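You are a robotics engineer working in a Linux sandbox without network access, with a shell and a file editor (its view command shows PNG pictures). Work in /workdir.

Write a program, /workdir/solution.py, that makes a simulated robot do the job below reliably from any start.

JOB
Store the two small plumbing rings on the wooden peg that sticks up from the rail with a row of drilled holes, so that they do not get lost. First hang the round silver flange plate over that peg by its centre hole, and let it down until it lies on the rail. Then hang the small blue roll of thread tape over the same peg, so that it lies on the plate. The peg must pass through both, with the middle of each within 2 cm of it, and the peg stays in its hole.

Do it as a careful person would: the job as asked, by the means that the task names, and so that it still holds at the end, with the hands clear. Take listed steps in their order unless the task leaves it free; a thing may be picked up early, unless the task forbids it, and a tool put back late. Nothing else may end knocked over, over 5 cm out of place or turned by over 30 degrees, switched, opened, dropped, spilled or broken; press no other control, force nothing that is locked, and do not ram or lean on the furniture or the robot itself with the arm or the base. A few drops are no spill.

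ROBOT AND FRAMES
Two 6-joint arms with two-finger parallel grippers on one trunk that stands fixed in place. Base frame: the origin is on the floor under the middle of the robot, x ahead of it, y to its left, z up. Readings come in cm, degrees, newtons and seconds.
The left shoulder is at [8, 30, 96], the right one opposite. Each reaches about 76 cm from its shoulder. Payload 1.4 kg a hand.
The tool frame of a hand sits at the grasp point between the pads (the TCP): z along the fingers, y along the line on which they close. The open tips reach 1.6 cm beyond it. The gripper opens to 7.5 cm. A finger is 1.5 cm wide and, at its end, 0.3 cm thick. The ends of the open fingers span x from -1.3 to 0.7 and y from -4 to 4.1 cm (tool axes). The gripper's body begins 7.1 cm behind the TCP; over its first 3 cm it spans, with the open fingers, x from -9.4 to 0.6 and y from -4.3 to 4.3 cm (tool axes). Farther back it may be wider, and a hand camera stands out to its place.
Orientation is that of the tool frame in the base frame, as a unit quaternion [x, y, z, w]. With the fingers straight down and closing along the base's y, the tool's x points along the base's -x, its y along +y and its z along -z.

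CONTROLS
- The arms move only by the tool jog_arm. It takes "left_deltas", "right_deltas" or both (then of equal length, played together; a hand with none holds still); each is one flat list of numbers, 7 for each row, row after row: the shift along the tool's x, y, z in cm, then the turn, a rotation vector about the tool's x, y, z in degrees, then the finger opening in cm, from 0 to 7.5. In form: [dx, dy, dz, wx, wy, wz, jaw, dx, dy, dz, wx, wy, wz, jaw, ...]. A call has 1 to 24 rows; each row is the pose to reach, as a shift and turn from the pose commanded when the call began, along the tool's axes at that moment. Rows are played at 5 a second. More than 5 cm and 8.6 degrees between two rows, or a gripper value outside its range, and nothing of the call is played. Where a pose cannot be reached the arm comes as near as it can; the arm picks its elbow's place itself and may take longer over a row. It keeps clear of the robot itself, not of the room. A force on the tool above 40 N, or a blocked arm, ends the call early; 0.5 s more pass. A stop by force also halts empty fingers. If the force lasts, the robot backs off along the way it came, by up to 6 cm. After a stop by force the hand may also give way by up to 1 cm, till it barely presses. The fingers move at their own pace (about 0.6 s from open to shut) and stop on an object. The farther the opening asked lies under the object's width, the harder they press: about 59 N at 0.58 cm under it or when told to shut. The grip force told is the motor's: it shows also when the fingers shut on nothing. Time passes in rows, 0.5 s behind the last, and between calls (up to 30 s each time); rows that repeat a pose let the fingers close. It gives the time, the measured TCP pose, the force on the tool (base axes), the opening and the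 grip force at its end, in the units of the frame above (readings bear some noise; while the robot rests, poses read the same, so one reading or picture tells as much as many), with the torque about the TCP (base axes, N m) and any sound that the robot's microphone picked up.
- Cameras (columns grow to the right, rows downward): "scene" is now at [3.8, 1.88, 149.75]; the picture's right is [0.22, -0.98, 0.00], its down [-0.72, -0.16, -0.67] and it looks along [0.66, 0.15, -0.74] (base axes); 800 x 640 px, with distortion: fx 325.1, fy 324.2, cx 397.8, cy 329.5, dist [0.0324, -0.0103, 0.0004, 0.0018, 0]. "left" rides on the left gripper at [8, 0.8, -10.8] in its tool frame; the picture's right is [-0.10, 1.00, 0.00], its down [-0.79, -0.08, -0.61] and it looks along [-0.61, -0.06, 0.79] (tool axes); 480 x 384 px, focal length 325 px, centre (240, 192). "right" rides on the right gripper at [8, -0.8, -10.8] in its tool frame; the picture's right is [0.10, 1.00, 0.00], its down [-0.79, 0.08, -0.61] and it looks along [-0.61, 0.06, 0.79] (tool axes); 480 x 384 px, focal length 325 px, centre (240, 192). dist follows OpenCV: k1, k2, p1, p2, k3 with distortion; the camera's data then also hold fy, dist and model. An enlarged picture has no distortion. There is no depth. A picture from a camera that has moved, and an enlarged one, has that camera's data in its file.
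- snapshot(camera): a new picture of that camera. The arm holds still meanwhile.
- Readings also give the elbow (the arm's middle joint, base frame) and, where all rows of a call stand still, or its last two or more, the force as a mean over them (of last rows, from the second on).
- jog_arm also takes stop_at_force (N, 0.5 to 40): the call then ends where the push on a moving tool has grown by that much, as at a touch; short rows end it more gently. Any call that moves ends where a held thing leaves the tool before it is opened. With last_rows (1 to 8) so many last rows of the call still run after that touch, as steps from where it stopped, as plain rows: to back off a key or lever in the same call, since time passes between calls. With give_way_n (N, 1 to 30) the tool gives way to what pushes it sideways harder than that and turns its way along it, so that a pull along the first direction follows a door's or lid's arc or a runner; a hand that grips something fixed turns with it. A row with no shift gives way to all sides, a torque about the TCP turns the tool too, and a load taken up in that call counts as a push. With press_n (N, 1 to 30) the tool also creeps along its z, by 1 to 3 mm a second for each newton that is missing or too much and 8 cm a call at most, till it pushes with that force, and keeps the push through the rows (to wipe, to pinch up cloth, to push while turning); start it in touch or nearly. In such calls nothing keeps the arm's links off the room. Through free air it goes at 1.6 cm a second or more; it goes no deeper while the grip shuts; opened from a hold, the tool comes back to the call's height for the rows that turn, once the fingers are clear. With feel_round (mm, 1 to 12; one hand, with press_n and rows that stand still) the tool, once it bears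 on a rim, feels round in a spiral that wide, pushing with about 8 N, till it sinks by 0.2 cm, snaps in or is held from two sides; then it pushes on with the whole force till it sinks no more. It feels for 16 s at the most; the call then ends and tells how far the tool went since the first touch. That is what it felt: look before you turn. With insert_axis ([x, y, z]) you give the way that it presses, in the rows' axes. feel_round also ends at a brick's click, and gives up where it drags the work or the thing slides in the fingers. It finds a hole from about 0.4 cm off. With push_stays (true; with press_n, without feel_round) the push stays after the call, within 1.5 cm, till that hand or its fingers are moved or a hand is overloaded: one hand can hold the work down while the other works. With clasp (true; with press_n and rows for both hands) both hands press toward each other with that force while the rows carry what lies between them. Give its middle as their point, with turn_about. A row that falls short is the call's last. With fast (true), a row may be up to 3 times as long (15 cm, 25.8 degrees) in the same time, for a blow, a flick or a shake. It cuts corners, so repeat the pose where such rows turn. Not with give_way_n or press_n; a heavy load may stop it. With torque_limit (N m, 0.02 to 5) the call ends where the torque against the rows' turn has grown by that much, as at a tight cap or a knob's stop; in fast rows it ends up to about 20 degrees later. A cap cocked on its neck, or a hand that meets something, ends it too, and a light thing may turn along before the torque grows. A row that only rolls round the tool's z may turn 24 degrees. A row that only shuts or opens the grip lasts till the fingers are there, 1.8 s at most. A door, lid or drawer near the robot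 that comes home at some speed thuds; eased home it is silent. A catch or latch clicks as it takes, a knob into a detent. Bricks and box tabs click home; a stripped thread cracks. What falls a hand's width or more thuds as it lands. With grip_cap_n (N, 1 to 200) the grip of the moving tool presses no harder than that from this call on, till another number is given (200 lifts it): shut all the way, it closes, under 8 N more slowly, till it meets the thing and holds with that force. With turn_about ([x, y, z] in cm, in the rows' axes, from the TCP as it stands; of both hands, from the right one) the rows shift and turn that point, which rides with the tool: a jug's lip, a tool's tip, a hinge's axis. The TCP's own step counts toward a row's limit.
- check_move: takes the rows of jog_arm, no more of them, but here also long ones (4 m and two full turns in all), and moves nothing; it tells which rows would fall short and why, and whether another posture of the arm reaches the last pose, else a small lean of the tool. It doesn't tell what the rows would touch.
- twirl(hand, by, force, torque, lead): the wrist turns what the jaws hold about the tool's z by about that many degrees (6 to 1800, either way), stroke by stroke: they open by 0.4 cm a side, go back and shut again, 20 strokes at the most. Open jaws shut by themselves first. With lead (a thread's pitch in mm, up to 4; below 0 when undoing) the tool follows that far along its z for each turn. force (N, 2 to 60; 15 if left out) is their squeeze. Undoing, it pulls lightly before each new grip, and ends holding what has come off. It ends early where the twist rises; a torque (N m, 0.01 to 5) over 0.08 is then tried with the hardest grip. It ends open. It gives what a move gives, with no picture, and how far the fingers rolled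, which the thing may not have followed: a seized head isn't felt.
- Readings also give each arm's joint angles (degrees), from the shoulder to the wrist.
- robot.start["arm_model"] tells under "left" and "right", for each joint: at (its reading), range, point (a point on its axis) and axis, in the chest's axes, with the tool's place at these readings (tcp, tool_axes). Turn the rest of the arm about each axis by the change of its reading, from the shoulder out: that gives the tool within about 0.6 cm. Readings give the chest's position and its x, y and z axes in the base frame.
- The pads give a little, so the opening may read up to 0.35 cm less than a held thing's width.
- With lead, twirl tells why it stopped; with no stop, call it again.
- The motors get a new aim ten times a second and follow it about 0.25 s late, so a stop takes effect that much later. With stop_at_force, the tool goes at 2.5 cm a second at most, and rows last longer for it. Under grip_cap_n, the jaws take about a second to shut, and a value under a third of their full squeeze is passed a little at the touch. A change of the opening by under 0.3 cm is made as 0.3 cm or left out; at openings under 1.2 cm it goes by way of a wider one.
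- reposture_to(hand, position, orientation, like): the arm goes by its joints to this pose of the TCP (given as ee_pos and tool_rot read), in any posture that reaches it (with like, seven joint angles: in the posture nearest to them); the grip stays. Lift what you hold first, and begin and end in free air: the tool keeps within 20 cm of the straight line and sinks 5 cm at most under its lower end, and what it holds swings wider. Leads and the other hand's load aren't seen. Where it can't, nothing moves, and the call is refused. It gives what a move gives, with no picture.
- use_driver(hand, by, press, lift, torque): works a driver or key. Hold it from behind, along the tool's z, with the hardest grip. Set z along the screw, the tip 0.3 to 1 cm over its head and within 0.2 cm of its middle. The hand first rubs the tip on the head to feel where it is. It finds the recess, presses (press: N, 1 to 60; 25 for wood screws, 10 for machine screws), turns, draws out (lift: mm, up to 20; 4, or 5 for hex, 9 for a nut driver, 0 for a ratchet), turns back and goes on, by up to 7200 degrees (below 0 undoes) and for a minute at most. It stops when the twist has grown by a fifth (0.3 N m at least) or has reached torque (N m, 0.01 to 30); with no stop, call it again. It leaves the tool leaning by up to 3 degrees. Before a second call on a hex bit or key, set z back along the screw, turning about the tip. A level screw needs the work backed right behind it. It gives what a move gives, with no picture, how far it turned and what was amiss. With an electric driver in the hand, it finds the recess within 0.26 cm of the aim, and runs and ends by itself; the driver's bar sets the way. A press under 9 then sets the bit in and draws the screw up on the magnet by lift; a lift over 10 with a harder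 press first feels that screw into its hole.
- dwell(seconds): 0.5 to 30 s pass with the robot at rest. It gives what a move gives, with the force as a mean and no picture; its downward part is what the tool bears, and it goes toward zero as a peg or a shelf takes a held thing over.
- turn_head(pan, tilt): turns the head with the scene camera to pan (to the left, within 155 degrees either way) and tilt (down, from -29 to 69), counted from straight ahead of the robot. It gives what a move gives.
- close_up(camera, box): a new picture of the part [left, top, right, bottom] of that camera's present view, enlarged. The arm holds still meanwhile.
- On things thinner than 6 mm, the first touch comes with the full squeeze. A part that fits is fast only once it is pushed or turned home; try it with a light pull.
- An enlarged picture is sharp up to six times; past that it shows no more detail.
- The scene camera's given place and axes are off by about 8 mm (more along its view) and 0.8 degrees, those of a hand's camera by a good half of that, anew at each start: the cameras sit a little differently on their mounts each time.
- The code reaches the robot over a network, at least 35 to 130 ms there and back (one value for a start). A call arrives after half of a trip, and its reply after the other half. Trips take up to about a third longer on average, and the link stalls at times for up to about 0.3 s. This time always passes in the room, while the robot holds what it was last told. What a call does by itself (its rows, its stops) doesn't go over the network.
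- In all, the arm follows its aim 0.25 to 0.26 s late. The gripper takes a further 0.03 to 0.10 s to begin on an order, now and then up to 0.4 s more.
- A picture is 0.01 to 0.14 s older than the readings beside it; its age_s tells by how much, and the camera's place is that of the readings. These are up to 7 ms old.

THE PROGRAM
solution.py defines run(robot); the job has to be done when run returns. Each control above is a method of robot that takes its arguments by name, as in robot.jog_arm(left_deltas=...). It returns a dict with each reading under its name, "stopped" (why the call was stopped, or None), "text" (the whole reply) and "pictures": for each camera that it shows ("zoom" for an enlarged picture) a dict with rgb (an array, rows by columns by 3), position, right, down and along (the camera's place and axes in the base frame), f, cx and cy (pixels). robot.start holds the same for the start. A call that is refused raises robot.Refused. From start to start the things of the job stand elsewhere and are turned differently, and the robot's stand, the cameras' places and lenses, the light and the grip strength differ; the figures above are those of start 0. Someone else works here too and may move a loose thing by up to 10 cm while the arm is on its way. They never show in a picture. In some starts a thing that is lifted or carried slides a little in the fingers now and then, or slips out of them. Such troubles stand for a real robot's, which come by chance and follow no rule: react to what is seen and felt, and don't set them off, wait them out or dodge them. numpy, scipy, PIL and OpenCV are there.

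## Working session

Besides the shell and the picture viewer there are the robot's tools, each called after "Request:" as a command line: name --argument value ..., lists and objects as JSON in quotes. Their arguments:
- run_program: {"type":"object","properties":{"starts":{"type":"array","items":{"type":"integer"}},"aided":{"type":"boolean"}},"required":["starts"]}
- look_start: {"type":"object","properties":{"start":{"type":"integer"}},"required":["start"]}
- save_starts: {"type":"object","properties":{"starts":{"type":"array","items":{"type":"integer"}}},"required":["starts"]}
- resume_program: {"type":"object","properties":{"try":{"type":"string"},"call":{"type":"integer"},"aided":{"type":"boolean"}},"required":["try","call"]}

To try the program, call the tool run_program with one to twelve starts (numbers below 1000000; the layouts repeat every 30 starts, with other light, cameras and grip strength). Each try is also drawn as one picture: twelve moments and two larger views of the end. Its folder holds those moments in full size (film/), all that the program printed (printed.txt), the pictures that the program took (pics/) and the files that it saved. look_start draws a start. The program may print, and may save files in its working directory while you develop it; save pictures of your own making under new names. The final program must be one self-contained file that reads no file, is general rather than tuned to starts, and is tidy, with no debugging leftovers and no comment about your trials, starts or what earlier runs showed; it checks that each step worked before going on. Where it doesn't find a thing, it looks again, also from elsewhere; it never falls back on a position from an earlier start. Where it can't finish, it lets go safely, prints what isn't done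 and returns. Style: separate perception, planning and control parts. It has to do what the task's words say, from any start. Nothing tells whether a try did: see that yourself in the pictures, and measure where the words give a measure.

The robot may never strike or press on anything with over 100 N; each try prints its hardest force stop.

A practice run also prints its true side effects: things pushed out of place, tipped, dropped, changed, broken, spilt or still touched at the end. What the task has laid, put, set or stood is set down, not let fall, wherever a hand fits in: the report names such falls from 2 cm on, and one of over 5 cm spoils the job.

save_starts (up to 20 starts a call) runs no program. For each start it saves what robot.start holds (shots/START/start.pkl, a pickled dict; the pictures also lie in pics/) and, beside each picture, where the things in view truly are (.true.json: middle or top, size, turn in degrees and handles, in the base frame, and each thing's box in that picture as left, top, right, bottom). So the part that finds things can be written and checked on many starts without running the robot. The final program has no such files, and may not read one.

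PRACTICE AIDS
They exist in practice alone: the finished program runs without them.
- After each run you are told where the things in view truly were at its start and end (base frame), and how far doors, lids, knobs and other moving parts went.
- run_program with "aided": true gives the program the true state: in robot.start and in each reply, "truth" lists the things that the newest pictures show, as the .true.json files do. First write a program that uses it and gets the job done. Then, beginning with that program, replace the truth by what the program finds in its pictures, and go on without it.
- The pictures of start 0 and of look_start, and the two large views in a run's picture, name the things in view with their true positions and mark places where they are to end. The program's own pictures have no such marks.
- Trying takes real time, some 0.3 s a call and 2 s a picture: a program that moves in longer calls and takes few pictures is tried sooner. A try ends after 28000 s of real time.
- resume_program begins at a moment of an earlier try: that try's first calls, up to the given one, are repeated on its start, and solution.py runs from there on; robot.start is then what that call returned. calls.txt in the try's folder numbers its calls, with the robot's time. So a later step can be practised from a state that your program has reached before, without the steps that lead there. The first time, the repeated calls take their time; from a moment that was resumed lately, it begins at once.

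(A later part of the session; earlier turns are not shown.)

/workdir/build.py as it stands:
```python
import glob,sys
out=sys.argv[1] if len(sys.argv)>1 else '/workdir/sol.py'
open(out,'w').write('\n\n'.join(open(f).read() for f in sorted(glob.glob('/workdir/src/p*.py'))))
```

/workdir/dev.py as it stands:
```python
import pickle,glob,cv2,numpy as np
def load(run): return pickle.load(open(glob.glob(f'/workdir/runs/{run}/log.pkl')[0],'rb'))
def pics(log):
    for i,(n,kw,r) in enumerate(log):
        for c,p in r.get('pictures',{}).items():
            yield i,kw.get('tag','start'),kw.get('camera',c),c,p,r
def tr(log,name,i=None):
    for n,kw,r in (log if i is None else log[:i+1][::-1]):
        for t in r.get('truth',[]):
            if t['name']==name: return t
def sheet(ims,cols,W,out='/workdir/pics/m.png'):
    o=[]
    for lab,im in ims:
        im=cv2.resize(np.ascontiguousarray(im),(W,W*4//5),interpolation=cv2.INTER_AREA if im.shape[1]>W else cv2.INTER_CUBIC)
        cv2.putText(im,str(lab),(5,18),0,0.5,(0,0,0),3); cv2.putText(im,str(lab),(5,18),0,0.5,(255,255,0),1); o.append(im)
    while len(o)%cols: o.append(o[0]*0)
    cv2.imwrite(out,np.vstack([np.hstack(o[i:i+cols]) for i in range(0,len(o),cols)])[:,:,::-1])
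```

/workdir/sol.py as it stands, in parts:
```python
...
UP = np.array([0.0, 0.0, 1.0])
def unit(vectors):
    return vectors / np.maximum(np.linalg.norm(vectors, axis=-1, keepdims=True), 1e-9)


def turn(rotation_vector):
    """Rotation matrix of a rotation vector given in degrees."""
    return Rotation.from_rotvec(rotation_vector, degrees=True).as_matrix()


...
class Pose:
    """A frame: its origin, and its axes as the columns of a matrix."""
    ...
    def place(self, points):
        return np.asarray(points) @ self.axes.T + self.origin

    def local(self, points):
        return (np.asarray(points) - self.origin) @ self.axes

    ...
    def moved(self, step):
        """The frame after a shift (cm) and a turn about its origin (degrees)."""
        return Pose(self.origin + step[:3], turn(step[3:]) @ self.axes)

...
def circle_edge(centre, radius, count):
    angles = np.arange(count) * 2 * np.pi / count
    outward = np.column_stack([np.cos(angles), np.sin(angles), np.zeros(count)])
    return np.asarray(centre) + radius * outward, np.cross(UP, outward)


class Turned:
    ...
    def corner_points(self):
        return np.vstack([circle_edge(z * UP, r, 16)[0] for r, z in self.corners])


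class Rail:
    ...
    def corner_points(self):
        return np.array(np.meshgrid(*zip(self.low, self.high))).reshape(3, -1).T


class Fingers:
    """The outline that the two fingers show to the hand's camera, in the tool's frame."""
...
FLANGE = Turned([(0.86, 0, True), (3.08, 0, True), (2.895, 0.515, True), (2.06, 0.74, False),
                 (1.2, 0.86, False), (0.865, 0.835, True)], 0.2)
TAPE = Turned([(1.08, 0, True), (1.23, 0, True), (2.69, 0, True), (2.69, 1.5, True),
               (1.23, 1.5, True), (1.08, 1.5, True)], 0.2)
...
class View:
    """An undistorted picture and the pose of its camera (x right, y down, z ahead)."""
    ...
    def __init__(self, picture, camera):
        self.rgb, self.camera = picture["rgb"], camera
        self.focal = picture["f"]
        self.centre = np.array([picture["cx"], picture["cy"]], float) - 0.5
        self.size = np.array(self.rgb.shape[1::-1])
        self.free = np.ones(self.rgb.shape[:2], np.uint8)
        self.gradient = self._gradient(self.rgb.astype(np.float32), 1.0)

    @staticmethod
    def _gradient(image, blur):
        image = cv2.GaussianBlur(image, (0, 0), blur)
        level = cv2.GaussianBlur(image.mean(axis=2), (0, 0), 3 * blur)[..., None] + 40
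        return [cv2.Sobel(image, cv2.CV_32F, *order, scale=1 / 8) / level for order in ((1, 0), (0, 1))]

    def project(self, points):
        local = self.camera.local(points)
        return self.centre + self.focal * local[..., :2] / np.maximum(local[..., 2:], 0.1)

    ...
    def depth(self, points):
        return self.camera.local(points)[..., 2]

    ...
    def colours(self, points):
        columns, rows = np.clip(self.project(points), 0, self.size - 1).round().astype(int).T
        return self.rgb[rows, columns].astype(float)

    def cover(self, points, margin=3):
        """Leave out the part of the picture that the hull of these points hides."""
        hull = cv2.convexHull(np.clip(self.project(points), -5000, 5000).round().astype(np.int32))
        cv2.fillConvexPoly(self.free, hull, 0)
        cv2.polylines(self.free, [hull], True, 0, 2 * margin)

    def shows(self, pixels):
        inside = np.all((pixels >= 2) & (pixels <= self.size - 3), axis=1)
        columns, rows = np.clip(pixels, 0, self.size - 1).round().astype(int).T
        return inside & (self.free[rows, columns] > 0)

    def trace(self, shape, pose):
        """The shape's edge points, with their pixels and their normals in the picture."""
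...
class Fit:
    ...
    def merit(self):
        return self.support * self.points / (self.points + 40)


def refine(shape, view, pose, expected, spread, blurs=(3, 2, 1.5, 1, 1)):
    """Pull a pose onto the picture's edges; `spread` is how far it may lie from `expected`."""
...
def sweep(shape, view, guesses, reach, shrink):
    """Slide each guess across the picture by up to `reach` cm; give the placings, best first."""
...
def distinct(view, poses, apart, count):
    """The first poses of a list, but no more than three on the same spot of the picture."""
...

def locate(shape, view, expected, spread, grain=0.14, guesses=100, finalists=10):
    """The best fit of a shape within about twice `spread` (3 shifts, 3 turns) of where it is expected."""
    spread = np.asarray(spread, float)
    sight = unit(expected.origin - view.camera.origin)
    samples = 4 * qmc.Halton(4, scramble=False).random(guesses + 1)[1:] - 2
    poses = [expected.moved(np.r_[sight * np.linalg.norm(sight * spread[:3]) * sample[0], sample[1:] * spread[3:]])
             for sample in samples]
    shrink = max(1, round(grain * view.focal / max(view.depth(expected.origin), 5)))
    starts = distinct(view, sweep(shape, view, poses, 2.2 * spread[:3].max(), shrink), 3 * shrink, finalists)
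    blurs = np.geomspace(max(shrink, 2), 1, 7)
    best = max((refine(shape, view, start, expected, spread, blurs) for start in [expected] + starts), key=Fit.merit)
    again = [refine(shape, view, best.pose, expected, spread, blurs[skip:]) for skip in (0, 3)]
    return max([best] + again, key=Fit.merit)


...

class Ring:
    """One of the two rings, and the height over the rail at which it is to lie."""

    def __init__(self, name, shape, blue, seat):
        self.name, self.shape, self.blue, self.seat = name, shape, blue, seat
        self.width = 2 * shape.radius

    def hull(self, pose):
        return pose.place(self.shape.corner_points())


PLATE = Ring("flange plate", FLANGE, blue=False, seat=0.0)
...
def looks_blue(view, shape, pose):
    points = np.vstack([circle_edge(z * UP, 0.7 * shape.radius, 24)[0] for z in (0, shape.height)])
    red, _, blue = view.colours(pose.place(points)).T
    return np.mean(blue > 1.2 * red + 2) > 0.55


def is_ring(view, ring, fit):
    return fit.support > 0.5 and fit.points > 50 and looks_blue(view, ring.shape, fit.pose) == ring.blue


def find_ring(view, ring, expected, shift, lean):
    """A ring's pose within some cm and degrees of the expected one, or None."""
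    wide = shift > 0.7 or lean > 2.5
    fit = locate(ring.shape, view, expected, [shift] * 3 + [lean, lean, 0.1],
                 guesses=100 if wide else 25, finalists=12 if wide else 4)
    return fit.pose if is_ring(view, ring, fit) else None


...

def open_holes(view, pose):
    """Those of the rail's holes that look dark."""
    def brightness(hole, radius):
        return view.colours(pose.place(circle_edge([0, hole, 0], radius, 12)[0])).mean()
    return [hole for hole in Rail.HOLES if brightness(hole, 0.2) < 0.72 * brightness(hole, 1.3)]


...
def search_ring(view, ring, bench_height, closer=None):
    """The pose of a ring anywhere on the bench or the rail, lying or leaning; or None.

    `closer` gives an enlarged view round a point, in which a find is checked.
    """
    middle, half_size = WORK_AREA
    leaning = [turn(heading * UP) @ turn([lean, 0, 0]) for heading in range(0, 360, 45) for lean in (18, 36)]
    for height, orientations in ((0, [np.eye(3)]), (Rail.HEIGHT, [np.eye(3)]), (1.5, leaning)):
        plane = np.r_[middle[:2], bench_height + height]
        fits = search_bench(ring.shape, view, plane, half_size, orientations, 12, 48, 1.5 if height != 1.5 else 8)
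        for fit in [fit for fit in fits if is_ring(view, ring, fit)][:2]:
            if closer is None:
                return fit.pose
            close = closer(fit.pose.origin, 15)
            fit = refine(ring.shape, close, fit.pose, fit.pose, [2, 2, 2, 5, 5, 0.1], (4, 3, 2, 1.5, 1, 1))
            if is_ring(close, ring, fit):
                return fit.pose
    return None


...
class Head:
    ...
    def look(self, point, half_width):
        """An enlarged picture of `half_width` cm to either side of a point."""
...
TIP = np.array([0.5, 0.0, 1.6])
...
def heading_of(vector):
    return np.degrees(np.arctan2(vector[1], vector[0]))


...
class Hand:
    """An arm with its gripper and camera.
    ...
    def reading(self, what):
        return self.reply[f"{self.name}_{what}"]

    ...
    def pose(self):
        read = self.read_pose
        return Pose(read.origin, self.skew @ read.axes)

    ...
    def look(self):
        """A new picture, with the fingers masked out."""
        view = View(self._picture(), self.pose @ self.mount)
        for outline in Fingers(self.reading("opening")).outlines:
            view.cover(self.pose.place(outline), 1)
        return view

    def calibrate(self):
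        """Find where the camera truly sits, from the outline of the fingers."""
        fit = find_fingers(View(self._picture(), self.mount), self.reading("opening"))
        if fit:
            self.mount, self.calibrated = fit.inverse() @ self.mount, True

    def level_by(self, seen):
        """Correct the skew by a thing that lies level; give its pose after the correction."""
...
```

Request:
run_program --starts '[35,48]' --aided true

```text
start 35: the program ran to its end; ended at 356 s after 206 calls; force stops 0; side effects: none; picture: runs/027_start35/film.png
truly, at the start (base frame, cm): pipe flange middle [55.0, 0.0, 90.5], turned 0.0 degrees; fitter's bench top top [93.0, 0.0, 90.0], turned 90.0 degrees; thread tape middle [56.6, 14.8, 90.7], turned -112.0 degrees; sanding disc middle [55.5, 27.0, 90.1], turned 0.0 degrees; hardware tray middle [61.0, -30.0, 91.5], turned 90.0 degrees; wood glue bottle middle [58.0, 42.0, 98.4], turned 60.0 degrees; shelf pin middle [59.3, -17.4, 90.8], turned -163.0 degrees; cup hinge middle [62.4, -30.4, 91.1], turned -171.0 degrees; cup hinge middle [62.5, -22.3, 91.1], turned -177.0 degrees; shelf pin middle [63.3, -17.5, 90.8], turned -171.0 degrees; joining peg middle [65.0, 18.5, 93.7], turned 0.0 degrees; dowelled rail middle [65.0, 16.0, 91.7], turned 90.0 degrees; shelf pin middle [66.7, -17.4, 90.8], turned -165.0 degrees; drawer pull middle [68.0, -58.0, 90.5], turned 80.0 degrees; digital level button middle [72.5, 54.8, 95.0], slid to -0.0 (shut 0.0, open 0.4); filled rail middle [82.0, 30.0, 90.9], turned 86.0 degrees
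truly, at the end (base frame, cm): pipe flange middle [53.0, -0.4, 90.5], turned 64.0 degrees; fitter's bench top top [93.0, 0.0, 90.0], turned 90.0 degrees; thread tape middle [56.6, 14.8, 90.7], turned -112.0 degrees; shelf pin middle [59.3, -17.4, 90.8], turned -163.0 degrees; hardware tray middle [61.0, -30.0, 91.5], turned 90.0 degrees; shelf pin middle [63.3, -17.5, 90.8], turned -171.0 degrees; dowelled rail middle [65.0, 16.0, 91.7], turned 90.0 degrees; cup hinge middle [62.4, -30.4, 91.1], turned -171.0 degrees; shelf pin middle [66.7, -17.4, 90.8], turned -165.0 degrees; joining peg middle [65.0, 18.5, 93.7], turned 0.0 degrees; cup hinge middle [62.5, -22.3, 91.1], turned -177.0 degrees; sanding disc middle [55.5, 27.0, 90.1], turned 0.0 degrees; hinge stile screw middle [78.8, -4.1, 94.5], slid to 0.0 (shut 0.0, open 1.4); hinge stile middle [79.0, -2.0, 91.6], turned 84.0 degrees; hinge stile screw middle [79.2, 0.1, 94.5], slid to 0.0 (shut 0.0, open 1.4); drawer pull middle [68.0, -58.0, 90.5], turned 80.0 degrees
truly, parts that move: digital level button slides from 0 (shut) to 4 (open) mm: -0 at the start, -0 to -0 on the way, -0 at the end; hinge stile screw slides from 0 (shut) to 14 (open) mm: 0 at the start, 0 to 0 on the way, 0 at the end

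start 48: the program ran to its end; ended at 422 s after 209 calls; force stops 0; side effects: none; picture: runs/027_start48/film.png
truly, at the start (base frame, cm): pipe flange middle [60.0, -5.0, 90.5], turned 0.0 degrees; fitter's bench top top [98.0, -5.0, 90.0], turned 90.0 degrees; thread tape middle [58.7, 5.6, 90.7], turned 44.0 degrees; shelf pin middle [60.0, -30.0, 90.8], turned 178.0 degrees; sanding disc middle [60.5, 22.0, 90.1], turned 0.0 degrees; wood glue bottle middle [63.0, 37.0, 98.4], turned 60.0 degrees; shelf pin middle [64.3, -22.4, 90.8], turned -163.0 degrees; hardware tray middle [66.0, -35.0, 91.5], turned 90.0 degrees; cup hinge middle [67.5, -27.3, 91.1], turned -177.0 degrees; cup hinge middle [67.4, -35.4, 91.1], turned -171.0 degrees; shelf pin middle [68.3, -22.5, 90.8], turned -171.0 degrees; shelf pin middle [71.7, -22.4, 90.8], turned -165.0 degrees; cabinet knob middle [70.8, -42.3, 91.7], turned 95.0 degrees; joining peg middle [70.0, 13.5, 93.7], turned 0.0 degrees; dowelled rail middle [70.0, 11.0, 91.7], turned 90.0 degrees; cabinet knob middle [71.2, -46.8, 91.7], turned 110.0 degrees
truly, at the end (base frame, cm): pipe flange middle [59.0, -5.7, 90.5], turned -73.0 degrees; fitter's bench top top [98.0, -5.0, 90.0], turned 90.0 degrees; thread tape middle [58.7, 5.6, 90.7], turned 44.0 degrees; joining peg middle [70.0, 13.5, 93.7], turned 0.0 degrees; sanding disc middle [60.5, 22.0, 90.1], turned 0.0 degrees; dowelled rail middle [70.0, 11.0, 91.7], turned 90.0 degrees; shelf pin middle [60.0, -30.0, 90.8], turned 178.0 degrees; wood glue bottle middle [63.0, 37.0, 98.4], turned 60.0 degrees; shelf pin middle [64.3, -22.4, 90.8], turned -163.0 degrees; hardware tray middle [66.0, -35.0, 91.5], turned 90.0 degrees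; filled rail middle [87.0, 25.0, 90.9], turned 86.0 degrees; cup hinge middle [67.5, -27.3, 91.1], turned -177.0 degrees; cup hinge middle [67.4, -35.4, 91.1], turned -171.0 degrees; shelf pin middle [68.3, -22.5, 90.8], turned -171.0 degrees; hinge stile middle [84.0, -7.0, 91.6], turned 84.0 degrees; hinge stile screw middle [83.8, -9.1, 94.5], slid to 0.0 (shut 0.0, open 1.4)
truly, parts that move: hinge stile screw slides from 0 (shut) to 14 (open) mm: 0 at the start, 0 to 0 on the way, 0 at the end
```

```bash
cd /workdir; cut -c1-200 runs/027_*/dbg.txt | head -50
```

```text
survey [(array([55.1, -0.3, 89.4]), 0), (array([56.6, 14.5, 89.5]), 0)] [55.0, 0.0, 90.5] [56.6, 14.8, 90.7]
 out [49.5  0.  90.5] [49.4, 0.0, 90.5] ([49.4, 0.0, 90.5], 0) [ 0.3  -0.09  3.04]
CHORD d 2.0 15 [-4.41 -0.03] [-3.62 -1.58] [-2.94 -1.33] [-6.3, 3.9, -0.1] 3.23 0.4 -> False l t66 tr[43. -1.] op3.22 0.1N el67 [50.5, -0.3, 90.5] [56.6, 14.8, 90.7]
 out [49.2  0.2 90.5] [49.2, 0.3, 90.5] ([49.2, 0.3, 90.5], 0) [ 0.3  -0.09  2.94]
CHORD d 1.8 15 [-4.27 -0.01] [-3.58 -1.67] [-2.63 -1.35] [-5.1, 3.2, 1.7] 3.23 0.5 -> False l t120 tr[42. -1.] op3.23 0.0N el67 [50.5, -0.2, 90.5] [56.6, 14.8, 90.7]
 out [49.1  0.2 90.5] [49.0, 0.2, 90.5] ([49.0, 0.2, 90.5], 0) [ 0.37 -0.06  2.96]
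CHORD d 1.6 35 [-4.18 -0.2 ] [-3.28 -1.72] [-2.51 -1.17] [-5.8, 2.9, -0.2] 3.2 0.3 -> False l t176 tr[42. -0.] op3.2 0.1N el66 [50.5, -0.4, 90.5] [56.6, 14.8, 90.7]
 out [48.8  0.2 90.5] [48.7, 0.2, 90.5] ([48.7, 0.2, 90.5], 0) [ 0.3  -0.08  2.89]
CHORD d 1.3 15 [-3.67 -0.2 ] [-3.03 -1.54] [-2.19 -1.29] [-5.4, 2.4, 0.7] 3.18 0.0 -> False l t233 tr[42. -0.] op3.17 0.1N el67 [50.5, -0.4, 90.5] [56.6, 14.8, 90.7]
 out [48.8  0.1 90.5] [48.7, 0.2, 90.5] ([48.7, 0.2, 90.5], 0) [ 0.25 -0.03  2.79]
CHORD d 1.3 35 [-3.83 -0.2 ] [-2.89 -1.8 ] [-2.19 -1.19] [-3.3, 1.2, 0.6] 3.23 0.0 -> False l t288 tr[42. -0.] op3.23 0.1N el66 [53.7, 0.4, 90.5] [56.6, 14.8, 90.7]
 out [48.6 -0.1 90.5] [48.5, 0.0, 90.5] ([48.5, 0.0, 90.5], 0) [0.17 0.04 2.69]
CHORD d 1.1 15 [-3.21 -0.23] [-2.87 -1.61] [-1.98 -1.42] [-5.8, 4.2, -0.5] 5.72 14.9 -> True l t346 tr[42. -0.] op5.71 14.0N el66 [52.7, -0.4, 94.4]1 [56.6, 14.8, 90.7]
   carried l t349 tr[42.  0.] op5.7 13.5N el66 [52.8, -0.3, 93.7]1 [56.6, 14.8, 90.7]
survey [(array([60.1, -5.6, 90.7]), 0), (array([58.6,  5. , 90.9]), 0)] [60.0, -5.0, 90.5] [58.7, 5.6, 90.7]
 out [ 57.  -11.9  90.5] [57.0, -11.9, 90.5] ([57.0, -11.9, 90.5], 0) [0.46 0.05 3.47]
CHORD d 4.6 15 [-8.49  0.96] [-6.37 -0.54] [-7.89 -0.35] [0.0, 1.7, 2.2] 3.22 0.1 -> False l t128 tr[42. -0.] op3.22 0.0N el124 [57.0, -11.9, 90.5] [58.7, 5.6, 90.7]
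SETBACK the flange plate is not where it was l t140 tr[36. -0.] op0.02 0.0N el109 [57.0, -11.9, 90.5] [58.7, 5.6, 90.7]
survey [(array([ 57.1, -12.5,  90.8]), 0), (array([58.5,  5.1, 91. ]), 0)] [57.0, -11.9, 90.5] [58.7, 5.6, 90.7]
 out [54.1 -5.1 90.5] [54.0, -5.1, 90.5] ([54.0, -5.1, 90.5], 0) [ 0.31 -0.02  2.52]
CHORD d 1.6 35 [-3.86 -0.68] [-3.69 -1.2 ] [-2.39 -1.65] [-8.7, 6.7, 0.6] 3.15 0.9 -> False l t209 tr[40.  1.] op3.15 0.2N el26 [56.9, -5.5, 90.5] [58.7, 5.6, 90.7]
 out [53.8 -5.1 90.5] [53.6, -5.0, 90.5] ([53.6, -5.0, 90.5], 0) [ 0.42 -0.07  3.68]
CHORD d 1.2 15 [-3.34  0.26] [-2.92 -1.16] [-1.93 -1.72] [-7.4, 4.3, -0.7] 5.66 8.7 -> True l t280 tr[42.  1.] op5.63 14.4N el29 [57.6, -5.0, 94.3]1 [58.7, 5.6, 90.7]
   carried l t284 tr[41.  2.] op5.63 14.2N el30 [57.3, -4.9, 93.1]1 [58.7, 5.6, 90.7]
 out [53.7 -4.9 90.5] [53.7, -4.9, 90.5] ([53.7, -4.9, 90.5], 0) [ 0.46 -0.12  3.7 ]
CHORD d 1.3 35 [-3.78  0.29] [-2.77 -1.76] [-2.07 -1.46] [-6.5, 4.7, -0.7] 3.22 0.9 -> False l t350 tr[42.  1.] op3.22 0.1N el22 [58.6, -5.2, 90.5] [58.7, 5.6, 90.7]
SETBACK the flange plate is not where it was l t406 tr[40.  3.] op0.0 0.0N el93 [59.0, -5.7, 90.5] [58.7, 5.6, 90.7]
survey [(array([59.2, -6.4, 90.8]), 0), (array([58.6,  5. , 91. ]), 0)] [59.0, -5.7, 90.5] [58.7, 5.6, 90.7]
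```

```bash
cd /workdir; cat > t18.py <<'E'
from dev import *
from sol import *
import sys
def find_edge(view, point, near, far, half=12, sway=8):
    """returns (d, heading, score) of the bright/dark line in the level plane through point"""
    ds=np.arange(near,far,0.04); along=np.linspace(-half,half,61)
    grey=np.log(cv2.GaussianBlur(view.rgb.astype(np.float32).mean(axis=2),(0,0),0.8)+15)
    best=[]
    for h in np.arange(-sway,sway+.1,.5):
        inward,side=turn(h*UP).T[:2]
        pts=point-ds[:,None,None]*inward+along[:,None]*side
        px=view.project(pts); ok=view.shows(px.reshape(-1,2)).reshape(px.shape[:2])&(view.depth(pts)>3)
        n=unit(view.project(pts+.1*inward)-px)
        t=unit(view.project(pts+.1*side)-px)[...,::-1]*[1,-1]; n=t*np.sign((t*n).sum(-1,keepdims=True))
        a,b=(cv2.remap(grey,(px+s*n).astype(np.float32),None,cv2.INTER_LINEAR) for s in(1.5,-1.5))
        sc=(np.tanh((a-b)/.3)*ok).sum(1)/(ok.sum(1)+8)
        k=sc.argmax(); best.append((sc[k],ds[k],h,ok[k].sum()))
    return max(best)
if __name__=='__main__':
  for run in sys.argv[1:]:
    log=load(run); edge=tr(log,'pipe flange')['centre'][0]-7.6; out=[]; k=0
    class R: start=log[0][2]
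    H=Hand(R,'left'); cal=False
    for i,(n,kw,r) in enumerate(log):
        if 'left_ee_pos' in r: H.reply=r
        if n!='snapshot' or kw['camera']!='left' or 'pictures' not in r: continue
        H._picture=lambda: r['pictures']['left']
        if not H.calibrated: H.calibrate()
        t=[x for x in r.get('truth',[]) if x['name']=='pipe flange']
        if not t or abs(t[0]['centre'][2]-90.5)>.15: continue
        e=Pose(np.array(t[0]['centre'])-[0,0,.5]); v=H.look()
        if not 9<v.depth(e.origin)<20: continue
        k+=1
        if k%int(2 if '027' in run else 1) or len(out)>=22: continue
        f=find_ring(v,PLATE,e,1.2,3)
        if f is None: continue
        f=H.level_by(f); v=H.look(); v.cover(PLATE.hull(f)); d=e.origin[0]-edge
        s,dd,h,m=find_edge(v,f.origin,d-2.8,d+2)
        out.append((d,dd-d,s,h,v.camera.origin[2]-f.origin[2],H.reading('opening')))
    a=np.array(out)
    if len(a)==0: continue
    for name,sel in (('near hook',(a[:,0]<4)&(a[:,5]<1)),('near open',(a[:,0]<4)&(a[:,5]>1)),('far',a[:,0]>=4)):
        if sel.any(): b=a[sel]; print(run,name,len(b),'err',np.sort(b[:,1]).round(2)[np.linspace(0,len(b)-1,5).astype(int)],'score %.2f-%.2f'%(b[:,2].min(),b[:,2].max()),'head %.1f %.1f'%(b[:,3].min(),b[:,3].max()))
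E
nproc; for r in 026_start35 027_start35 027_start48 023_start34 020_start37 020_start41 020_start42 020_start43 010_start31 010_start32 010_start33 010_start39 010_start40 010_start45 010_start47 010_start51; do echo $r; done | xargs -P4 -n1 python t18.py 2>&1 | tail -40
```

```text
2
027_start35 near hook 14 err [-0.52 -0.48 -0.48 -0.4  -0.36] score 0.70-0.81 head -4.0 -3.0
027_start35 near open 6 err [-0.44 -0.08 -0.04  0.    0.2 ] score 0.77-0.84 head -3.0 -0.5
027_start35 far 2 err [-0.52 -0.52 -0.52 -0.52 -0.36] score 0.30-0.45 head -4.0 -3.5
023_start34 far 22 err [-0.56 -0.52 -0.44  1.2   1.52] score 0.29-0.60 head -2.0 5.5
027_start48 near hook 5 err [-0.52 -0.52 -0.52 -0.48 -0.4 ] score 0.71-0.79 head 0.5 1.0
027_start48 near open 6 err [-0.6  -0.48 -0.44 -0.32 -0.08] score 0.76-0.83 head -5.5 2.0
027_start48 far 11 err [-0.52 -0.52 -0.48 -0.44 -0.28] score 0.63-0.82 head 0.5 1.0
026_start35 near hook 6 err [-0.48 -0.44 -0.4  -0.4  -0.36] score 0.70-0.80 head -3.5 -3.5
026_start35 near open 5 err [-0.4  -0.36 -0.04  1.72  1.96] score -0.22-0.83 head -3.5 8.0
026_start35 far 11 err [-0.52 -0.52 -0.44 -0.44 -0.32] score 0.36-0.69 head -4.0 -3.0
020_start37 far 22 err [-2.8  -2.76 -2.32 -0.64  1.24] score 0.00-0.14 head -8.0 8.0
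020_start42 far 22 err [-2.8  -2.76 -2.64 -2.28 -0.48] score 0.02-0.58 head -8.0 0.0
020_start41 far 22 err [-2.8  -2.8  -2.6  -0.48  1.4 ] score 0.02-0.68 head -8.0 1.5
010_start31 far 3 err [-0.44 -0.44 -0.4  -0.4  -0.36] score 0.40-0.64 head -0.5 -0.5
020_start43 far 22 err [-2.8  -2.6  -2.4  -0.64 -0.16] score 0.04-0.58 head -8.0 3.5
010_start32 far 3 err [-0.44 -0.44 -0.4  -0.4  -0.36] score 0.36-0.66 head 0.5 0.5
010_start33 far 4 err [-0.48 -0.48 -0.44 -0.36 -0.24] score 0.28-0.51 head -1.0 -1.0
010_start39 far 3 err [-0.48 -0.48 -0.44 -0.44 -0.44] score 0.53-0.75 head 3.5 3.5
010_start40 far 5 err [-2.8  -2.8  -0.44 -0.44 -0.4 ] score 0.00-0.59 head -8.0 8.0
010_start45 far 3 err [-0.48 -0.48 -0.44 -0.44 -0.4 ] score 0.39-0.71 head 0.0 0.5
010_start47 far 4 err [-2.76 -2.76 -0.48 -0.48 -0.44] score 0.03-0.65 head -7.0 0.0
010_start51 far 3 err [-0.52 -0.52 -0.48 -0.48 -0.44] score 0.34-0.69 head 0.0 0.0
```

```bash
cd /workdir; cat > t19.py <<'E'
from dev import *
from sol import *
import sys,pickle
rng=np.random.default_rng(0); res=[]
for run in sys.argv[2:]:
    log=load(run)
    class R: start=log[0][2]
    H=Hand(R,'left'); snaps=[i for i,(n,kw,r) in enumerate(log) if n=='snapshot' and kw['camera']=='left' and 'pictures' in r]
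    if not snaps: continue
    pick=set(rng.choice(snaps,min(len(snaps),14),replace=False))|{snaps[0]}
    for i,(n,kw,r) in enumerate(log):
        if 'left_ee_pos' in r: H.reply=r
        if i not in pick: continue
        H._picture=lambda: r['pictures']['left']
        if not H.calibrated: H.calibrate()
        v=H.look(); t=[x for x in r.get('truth',[]) if x['name']=='pipe flange']
        c=np.array(t[0]['centre'])-[0,0,.45] if t else np.zeros(3)
        tip=H.pose.place(TIP)
        for kind,e in (('true',c),('false',np.r_[tip[:2]+rng.uniform(-2,4,2),min(tip[2],90) if rng.random()<.7 else tip[2]])):
            if kind=='true' and (np.linalg.norm(c-tip)>8): continue
            if kind=='false' and np.linalg.norm(c-e)<5: continue
            f=locate(FLANGE,v,Pose(e),[1.5]*3+[12,12,.1] if kind=='false' else [1.2]*3+[3,3,.1],guesses=100,finalists=12)
            err=np.linalg.norm(f.pose.origin-c)
            if kind=='false' and err<2.5: continue
            pts,px,nm=v.trace(FLANGE,f.pose); im=v.rgb.copy()
            for u in px[v.shows(px)]: cv2.circle(im,tuple(int(x) for x in u.round()),1,(255,0,0),-1)
            res.append(dict(run=run,i=i,kind=kind,support=f.support,points=f.points,total=len(px),err=err,lean=f.pose.lean,blue=looks_blue(v,FLANGE,f.pose),im=im,pose=f.pose,cam=v.camera,free=v.free,pic=r['pictures']['left']))
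pickle.dump(res,open(sys.argv[1],'wb'))
E
(python t19.py /tmp/a.pkl 026_start35 027_start35 027_start48 023_start34 020_start37 020_start41 & python t19.py /tmp/b.pkl 020_start42 020_start43 010_start31 010_start32 010_start33 010_start39 010_start40 010_start45 023_start48; wait); python - <<'E'
import sys; sys.path.insert(0,'/workdir')
from dev import *
res=pickle.load(open('/tmp/a.pkl','rb'))+pickle.load(open('/tmp/b.pkl','rb'))
T=[r for r in res if r['kind']=='true']; F=[r for r in res if r['kind']=='false' and not r['blue']]
for n,S in(('true',T),('false',F)): print(n,len(S),np.percentile([r['support'] for r in S],[0,2,5,25,50,75,95,100]).round(2),np.percentile([r['points']/max(r['total'],1) for r in S],[0,5,50]).round(2))
T.sort(key=lambda r:r['support']); F.sort(key=lambda r:-r['support'])
sheet([(f"{r['kind']} {r['support']:.2f} {r['points']}/{r['total']} l{r['lean']:.0f} e{r['err']:.1f}",r['im'][::-1,::-1]) for r in T[:4]+F[:8]],4,400)
E
```

```text
true 91 [0.39 0.49 0.54 0.66 0.72 0.75 0.8  0.85] [0.63 0.81 1.  ]
false 91 [0.2  0.24 0.24 0.38 0.52 0.63 0.71 0.77] [0.45 0.53 0.91]
```

View /workdir/pics/m.png

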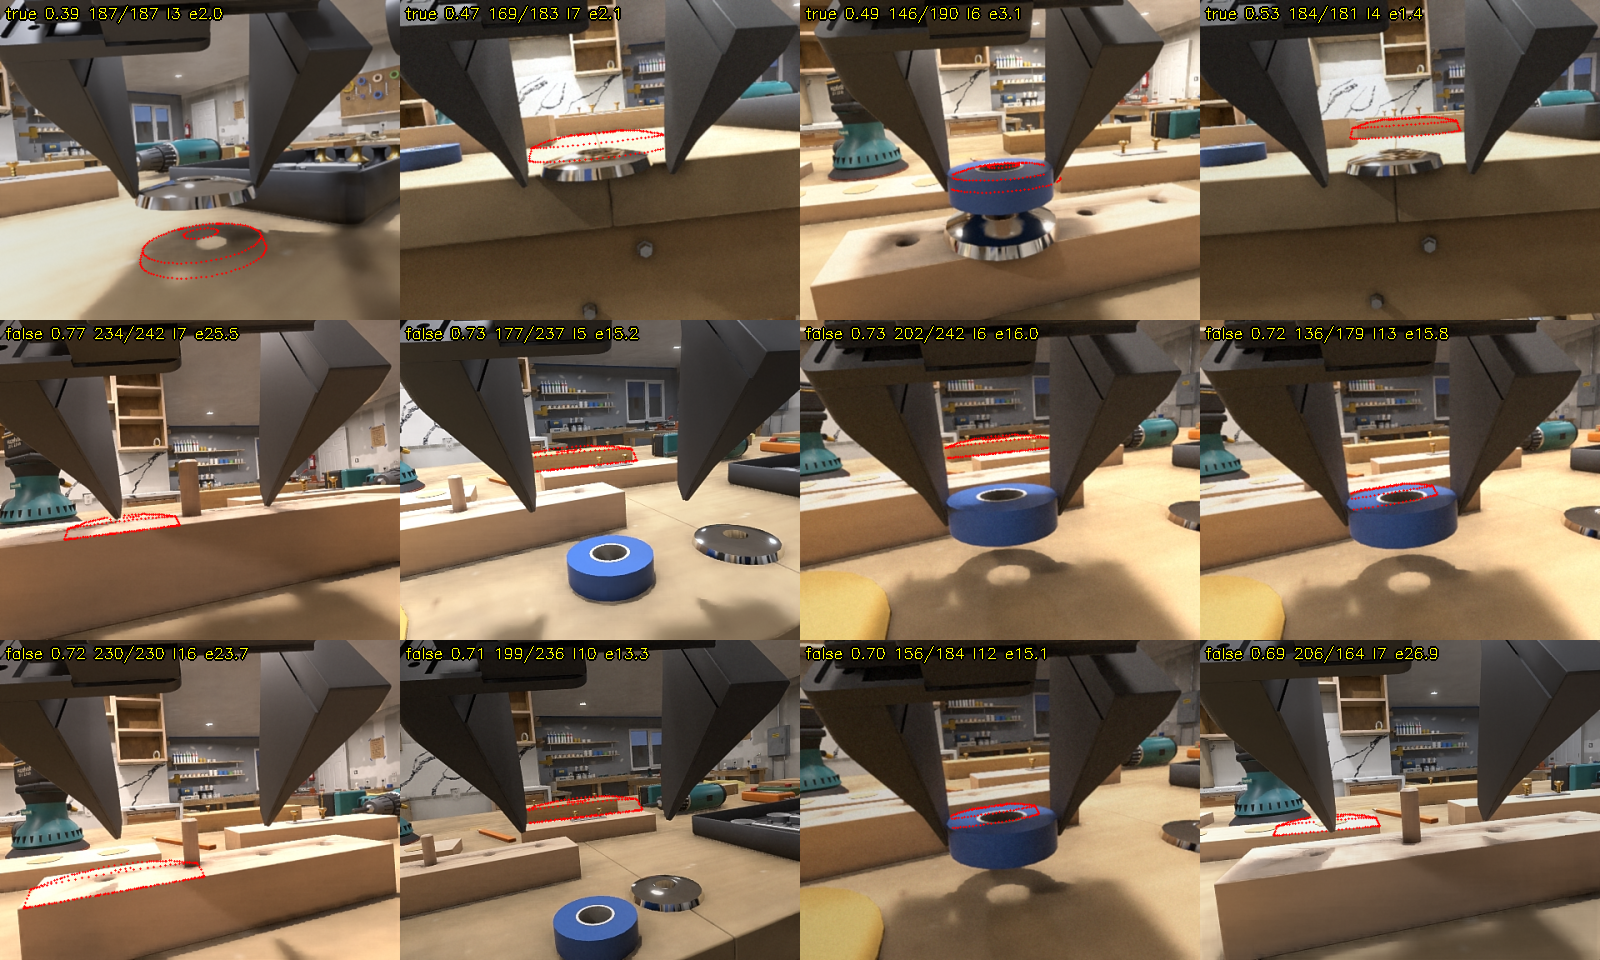

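```bash
cd /workdir; cat > t20.py <<'E'
from dev import *
from sol import *
res=pickle.load(open('/tmp/a.pkl','rb'))+pickle.load(open('/tmp/b.pkl','rb'))
def streak(view,pose):
    eye=pose.local(view.camera.origin); ang=np.arctan2(eye[1],eye[0])+np.radians(np.linspace(-60,60,41))
    rows=[]
    for r,z in((3.02,.16),(2.95,.36)):
        pts=pose.place(np.column_stack([r*np.cos(ang),r*np.sin(ang),np.full(41,z)]))
        rows.append(np.diff(np.log(view.colours(pts).mean(axis=1)+20))*view.shows(view.project(pts))[1:])
    p=rows[0]*rows[1]
    return np.mean(np.sign(p)*np.sqrt(np.abs(p)))
for r in res:
    v=View(r['pic'],r['cam']); v.free=r['free']; r['s']=streak(v,r['pose']); e=r['pose'].local(v.camera.origin); r['el']=np.degrees(np.arcsin(e[2]/np.linalg.norm(e)))
T=[r for r in res if r['kind']=='true']; F=[r for r in res if r['kind']=='false']
for n,S in(('true',T),('false',F)): print(n,len(S),np.percentile([r['s'] for r in S],[0,2,5,10,25,50,75,95,100]).round(3))
T.sort(key=lambda r:r['s']); F.sort(key=lambda r:-r['s'])
print([(round(r['s'],3),round(r['support'],2),round(r['el'])) for r in T[:24]]); print([(round(r['s'],3),round(r['support'],2),round(r['el'])) for r in F[:10]])
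T=[r for r in T if r['support']>.55]
sheet([(f"{r['kind']} {r['support']:.2f} s{r['s']:.3f} el{r['el']:.0f} e{r['err']:.1f}",r['im'][::-1,::-1]) for r in T[:10]+F[:2]],4,400)
E
python t20.py | sed 's/np.float64//g'
```

```text
true 91 [-0.037  0.001  0.004  0.027  0.17   0.229  0.257  0.299  0.311]
false 101 [-0.044 -0.007 -0.005 -0.002  0.     0.004  0.014  0.032  0.06 ]
[((-0.037), (0.55), 3), ((-0.0), (0.53), 3), ((0.002), (0.54), 3), ((0.003), (0.6), 3), ((0.003), (0.49), 9), ((0.004), (0.47), 4), ((0.006), (0.56), 5), ((0.013), (0.39), 19), ((0.021), (0.65), 37), ((0.027), (0.78), 39), ((0.05), (0.83), 40), ((0.107), (0.59), 12), ((0.121), (0.65), 30), ((0.124), (0.71), 28), ((0.126), (0.72), 23), ((0.131), (0.6), 7), ((0.152), (0.66), 28), ((0.155), (0.64), 29), ((0.156), (0.8), 31), ((0.161), (0.75), 22), ((0.162), (0.69), 33), ((0.164), (0.75), 23), ((0.17), (0.7), 23), ((0.17), (0.74), 29)]
[((0.06), (0.38), 0), ((0.045), (0.47), 5), ((0.041), (0.45), 33), ((0.041), (0.69), 3), ((0.04), (0.6), 0), ((0.032), (0.32), 33), ((0.032), (0.24), 37), ((0.029), (0.46), 36), ((0.028), (0.53), 2), ((0.026), (0.25), 40)]
```

View /workdir/pics/m.png

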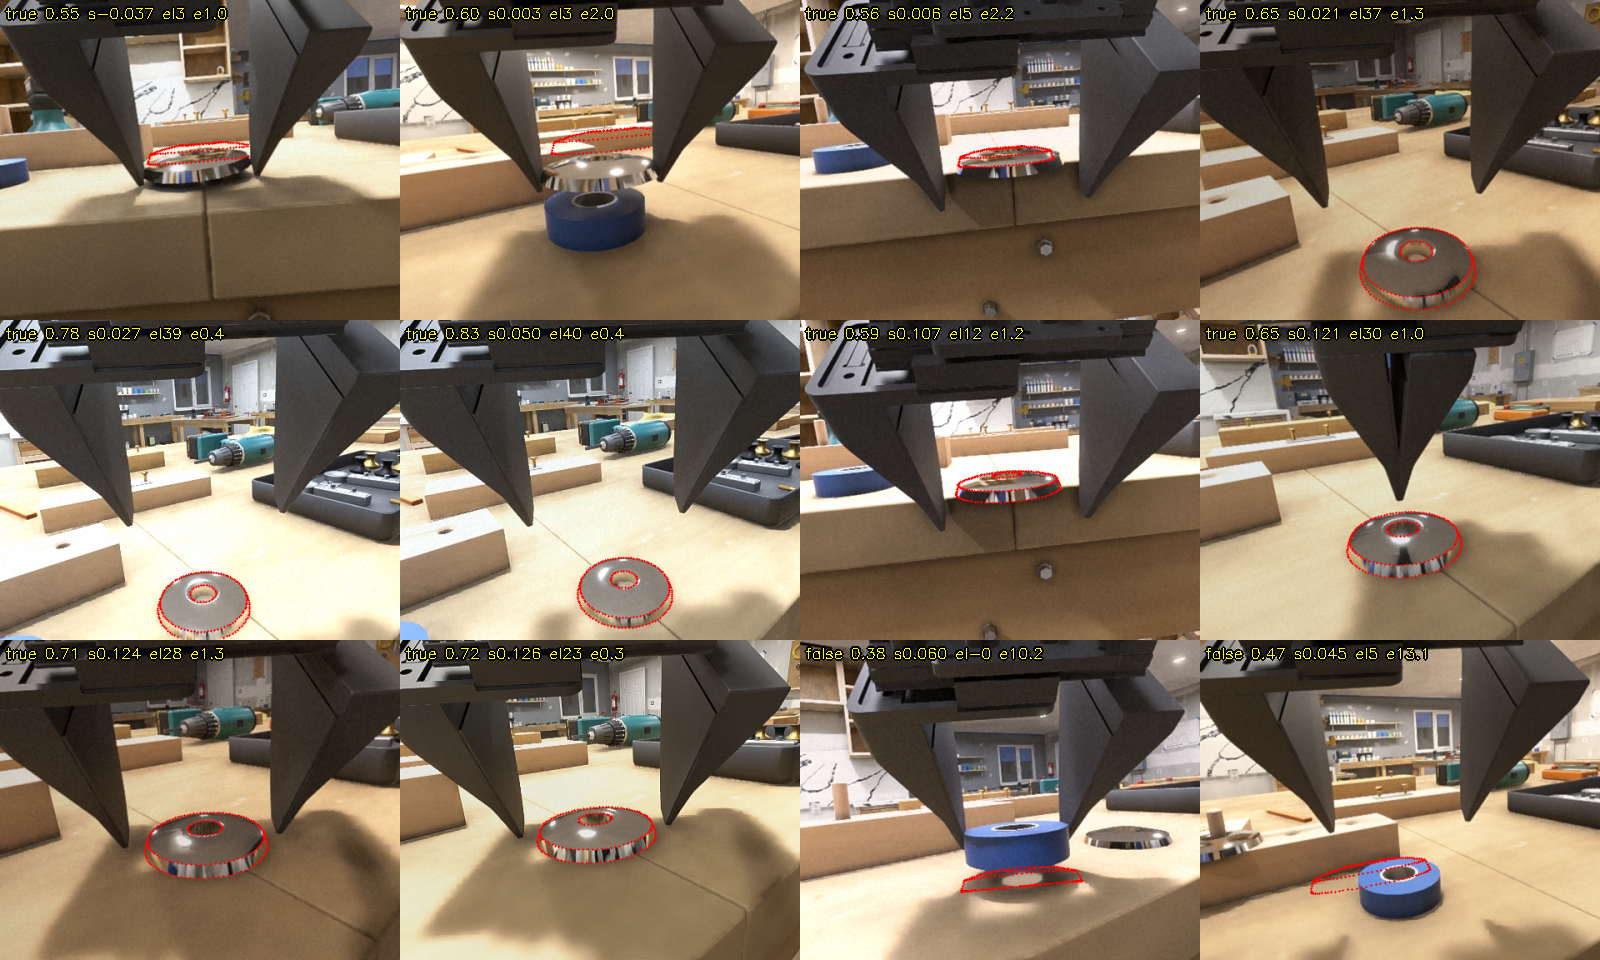

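```bash
cd /workdir; cp -r src src_pedestal; python - <<'E'
import re
p='src/p3_fit.py'; s=open(p).read()
a=s.index('def locate(')
s=s[:a]+'''def locate(shape, view, expected, spread, is_good, grain=0.14, guesses=100, finalists=10):
    """The pose of the best good fit within about twice `spread` (3 shifts, 3 turns) of the expected; or None."""
    spread = np.asarray(spread, float)
    sight = unit(expected.origin - view.camera.origin)
    samples = 4 * qmc.Halton(4, scramble=False).random(guesses + 1)[1:] - 2
    poses = [expected.moved(np.r_[sight * np.linalg.norm(sight * spread[:3]) * sample[0], sample[1:] * spread[3:]])
             for sample in samples]
    shrink = max(1, round(grain * view.focal / max(view.depth(expected.origin), 5)))
    starts = distinct(view, sweep(shape, view, poses, 2.2 * spread[:3].max(), shrink), 3 * shrink, finalists)
    blurs = np.geomspace(max(shrink, 2), 1, 7)

    def best_of(fits):
        return max(fits, key=lambda fit: (is_good(fit), fit.merit()))

    best = best_of([refine(shape, view, start, expected, spread, blurs) for start in [expected] + starts])
    best = best_of([best] + [refine(shape, view, best.pose, expected, spread, blurs[skip:]) for skip in (0, 3)])
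    return best.pose if is_good(best) else None
'''
s=s.replace('''    def cover(self''','''    def brightness(self, pixels):
        """The logarithm of the picture's brightness, between its pixels too."""
        return cv2.remap(self.log_grey, pixels.astype(np.float32), None, cv2.INTER_LINEAR)

    def cover(self''')
s=s.replace('''        self.gradient = self._gradient(self.rgb.astype(np.float32), 1.0)
''','''        self.gradient = self._gradient(self.rgb.astype(np.float32), 1.0)
        self.log_grey = np.log(cv2.GaussianBlur(self.rgb.astype(np.float32).mean(axis=2), (0, 0), 0.8) + 15)
''')
s=s.replace('''        inside = np.all((pixels >= 2) & (pixels <= self.size - 3), axis=1)
        columns, rows = np.clip(pixels, 0, self.size - 1).round().astype(int).T
        return inside & (self.free[rows, columns] > 0)''','''        inside = np.all((pixels >= 2) & (pixels <= self.size - 3), axis=-1)
        cells = np.clip(pixels, 0, self.size - 1).round().astype(int)
        return inside & (self.free[cells[..., 1], cells[..., 0]] > 0)''')
open(p,'w').write(s)

p='src/p4_find.py'; s=open(p).read()
a=s.index('class Ring:'); b=s.index('def open_holes')
s=s[:a]+'''def looks_blue(view, pose):
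    points = np.vstack([circle_edge(z * UP, 0.7 * TAPE.radius, 24)[0] for z in (0, TAPE.height)])
    red, _, blue = view.colours(pose.place(points)).T
    return np.mean(blue > 1.2 * red + 2) > 0.55


def looks_silver(view, pose):
    """Not blue; and, seen from low down, with a rim in which the room is mirrored as upright streaks."""
    eye = pose.local(view.camera.origin)
    if unit(eye)[2] > 0.5:
        return not looks_blue(view, pose)
    angles = np.arctan2(eye[1], eye[0]) + np.radians(np.linspace(-60, 60, 41))
    outward = np.column_stack([np.cos(angles), np.sin(angles), 0 * angles])
    rows = [pose.place(radius * outward + height * UP) for radius, height in ((3.02, 0.16), (2.95, 0.36))]
    lower, upper = (np.diff(np.log(view.colours(row).mean(axis=1) + 20)) for row in rows)
    return np.mean(np.sign(lower * upper) * np.sqrt(np.abs(lower * upper))) > 0.075


class Ring:
    """One of the two rings, and the height over the rail at which it is to lie."""

    def __init__(self, name, shape, looks_right, seat):
        self.name, self.shape, self.looks_right, self.seat = name, shape, looks_right, seat
        self.width = 2 * shape.radius

    def hull(self, pose):
        return pose.place(self.shape.corner_points())

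    def is_shown(self, view, fit):
        return fit.support > 0.5 and fit.points > 50 and self.looks_right(view, fit.pose)


PLATE = Ring("flange plate", FLANGE, looks_silver, seat=0.0)
ROLL = Ring("roll of tape", TAPE, looks_blue, seat=FLANGE.height)
RINGS = (PLATE, ROLL)

WORK_AREA = (np.array([62.0, 8.0, 90.0]), (20, 36))
BENCH_ROUNDING = 0.46  # how far the bench's front face lies beyond the line where its top turns dark


def camera_pose(picture):
    axes = np.column_stack([picture["right"], picture["down"], picture["along"]])
    return Pose(picture["position"], Rotation.from_matrix(axes).as_matrix())


def find_fingers(view, opening):
    """Where the tool's frame lies in a view whose camera pose is given in that frame; or None."""
    return locate(Fingers(opening), view, Pose(np.zeros(3)), [0.7, 0.7, 0.8, 0.4, 0.4, 0.4],
                  lambda fit: fit.support > 0.75, grain=0.12, guesses=40, finalists=6)


def find_ring(view, ring, expected, shift, lean):
    """A ring's pose within some cm and degrees of the expected one, or None."""
    wide = shift > 0.7 or lean > 2.5
    return locate(ring.shape, view, expected, [shift] * 3 + [lean, lean, 0.1], lambda fit: ring.is_shown(view, fit),
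                  guesses=100 if wide else 25, finalists=12 if wide else 5)


def find_rail(view, rail, expected, shift, lean):
    """The rail's pose within some cm and degrees of the expected one, or None."""
    wide = shift > 0.7
    return locate(rail, view, expected, [shift] * 3 + [lean, lean, 2 * lean],
                  lambda fit: fit.support > 0.55 and fit.points > 100,
                  grain=0.16, guesses=150 if wide else 25, finalists=15 if wide else 4)


def find_edge(view, point, distances, half_length, rounding):
    """The front edge of the level top that a point lies on, at one of these distances from it; or None.

    It is the line where the lit top ends, and is given as a frame with x pointing inward.
    """
    along, lines = np.linspace(-half_length, half_length, 61)[:, None], []
    for heading in np.arange(-8, 8.1, 0.5):
        axes = turn(heading * UP)
        points = point - (distances - rounding)[:, None, None] * axes[:, 0] + along * axes[:, 1]
        pixels = view.project(points)
        normals = unit(view.project(points + 0.1 * axes[:, 1]) - pixels)[..., ::-1] * [1, -1]
        normals *= np.sign(np.sum(normals * (view.project(points + 0.1 * axes[:, 0]) - pixels), -1, keepdims=True))
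        contrast = view.brightness(pixels + 1.5 * normals) - view.brightness(pixels - 1.5 * normals)
        seen = view.shows(pixels) & (view.depth(points) > 3)
        scores = np.sum(np.tanh(contrast / 0.3) * seen, axis=1) / (seen.sum(axis=1) + 8)
        lines.append((scores.max(), Pose(point - distances[scores.argmax()] * axes[:, 0], axes)))
    score, edge = max(lines, key=lambda line: line[0])
    return edge if score > 0.35 else None


'''+s[b:]
s=s.replace("is_ring(view, ring, fit)","ring.is_shown(view, fit)").replace("is_ring(close, ring, fit)","ring.is_shown(close, fit)")
open(p,'w').write(s)
E
cat > t21.py <<'E'
# scene-camera edge on all logged overviews
from dev import *
from sol import *
import sol,json,os
for d in sorted(glob.glob('runs/0[12]*_start*')):
    z=sorted(glob.glob(d+'/pics/*zoom.json'))
    if not z or not os.path.exists(d+'/log.pkl') or int(d[5:8])<19: continue
    j=json.load(open(z[0])); p=dict(j,rgb=cv2.imread(z[0][:-4]+'png')[:,:,::-1].copy()); v=View(p,camera_pose(p))
    f=search_ring(v,PLATE,90.)
    e=find_edge(v,f.origin+[10,10,0],np.arange(4,30,.1),25,BENCH_ROUNDING)
    print(d[5:],e and (e.local(f.origin)[0].round(2),round(heading_of(e.axes[:,0]),1)),end='; ')
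for k in range(30):
    st=pickle.load(open(f'shots/{k}/start.pkl','rb')); p=st['pictures']['scene']; v=View(p,camera_pose(p))
    t=[x for x in json.load(open(f'shots/{k}/pics/000_scene.true.json')) if x['name']=='pipe flange'] if isinstance(json.load(open(f'shots/{k}/pics/000_scene.true.json')),list) else None
    if not t: continue
    c=np.array(t[0]['centre'])-[0,0,.5]
    e=find_edge(v,c+[10,10,0],np.arange(4,30,.1),25,BENCH_ROUNDING); print(k,e and e.local(c)[0].round(1),end='; ')
E
python build.py; python t21.py | sed 's/np.float64//g'
```

```text
019_start35 ((7.6), (0.0)); 019_start48 ((7.61), (0.5)); 020_start35 ((7.6), (0.0)); 020_start37 ((7.49), (-0.5)); 020_start41 ((7.5), (0.0)); 020_start42 ((7.4), (0.0)); 020_start43 ((7.6), (0.0)); 021_start42 ((7.4), (0.0)); 022_start41 ((7.5), (0.0)); 023_start34 ((7.59), (-0.5)); 023_start48 ((7.61), (0.5)); 024_start34 ((7.59), (-0.5)); 024_start35 ((7.6), (0.0)); 024_start37 ((7.49), (-0.5)); 024_start48 ((7.61), (0.5)); 025_start34 ((7.59), (-0.5)); 025_start35 ((7.6), (0.0)); 025_start48 ((7.61), (0.5)); 026_start35 ((7.6), (0.0)); 027_start35 ((7.6), (0.0)); 027_start48 ((7.61), (0.5)); 
```

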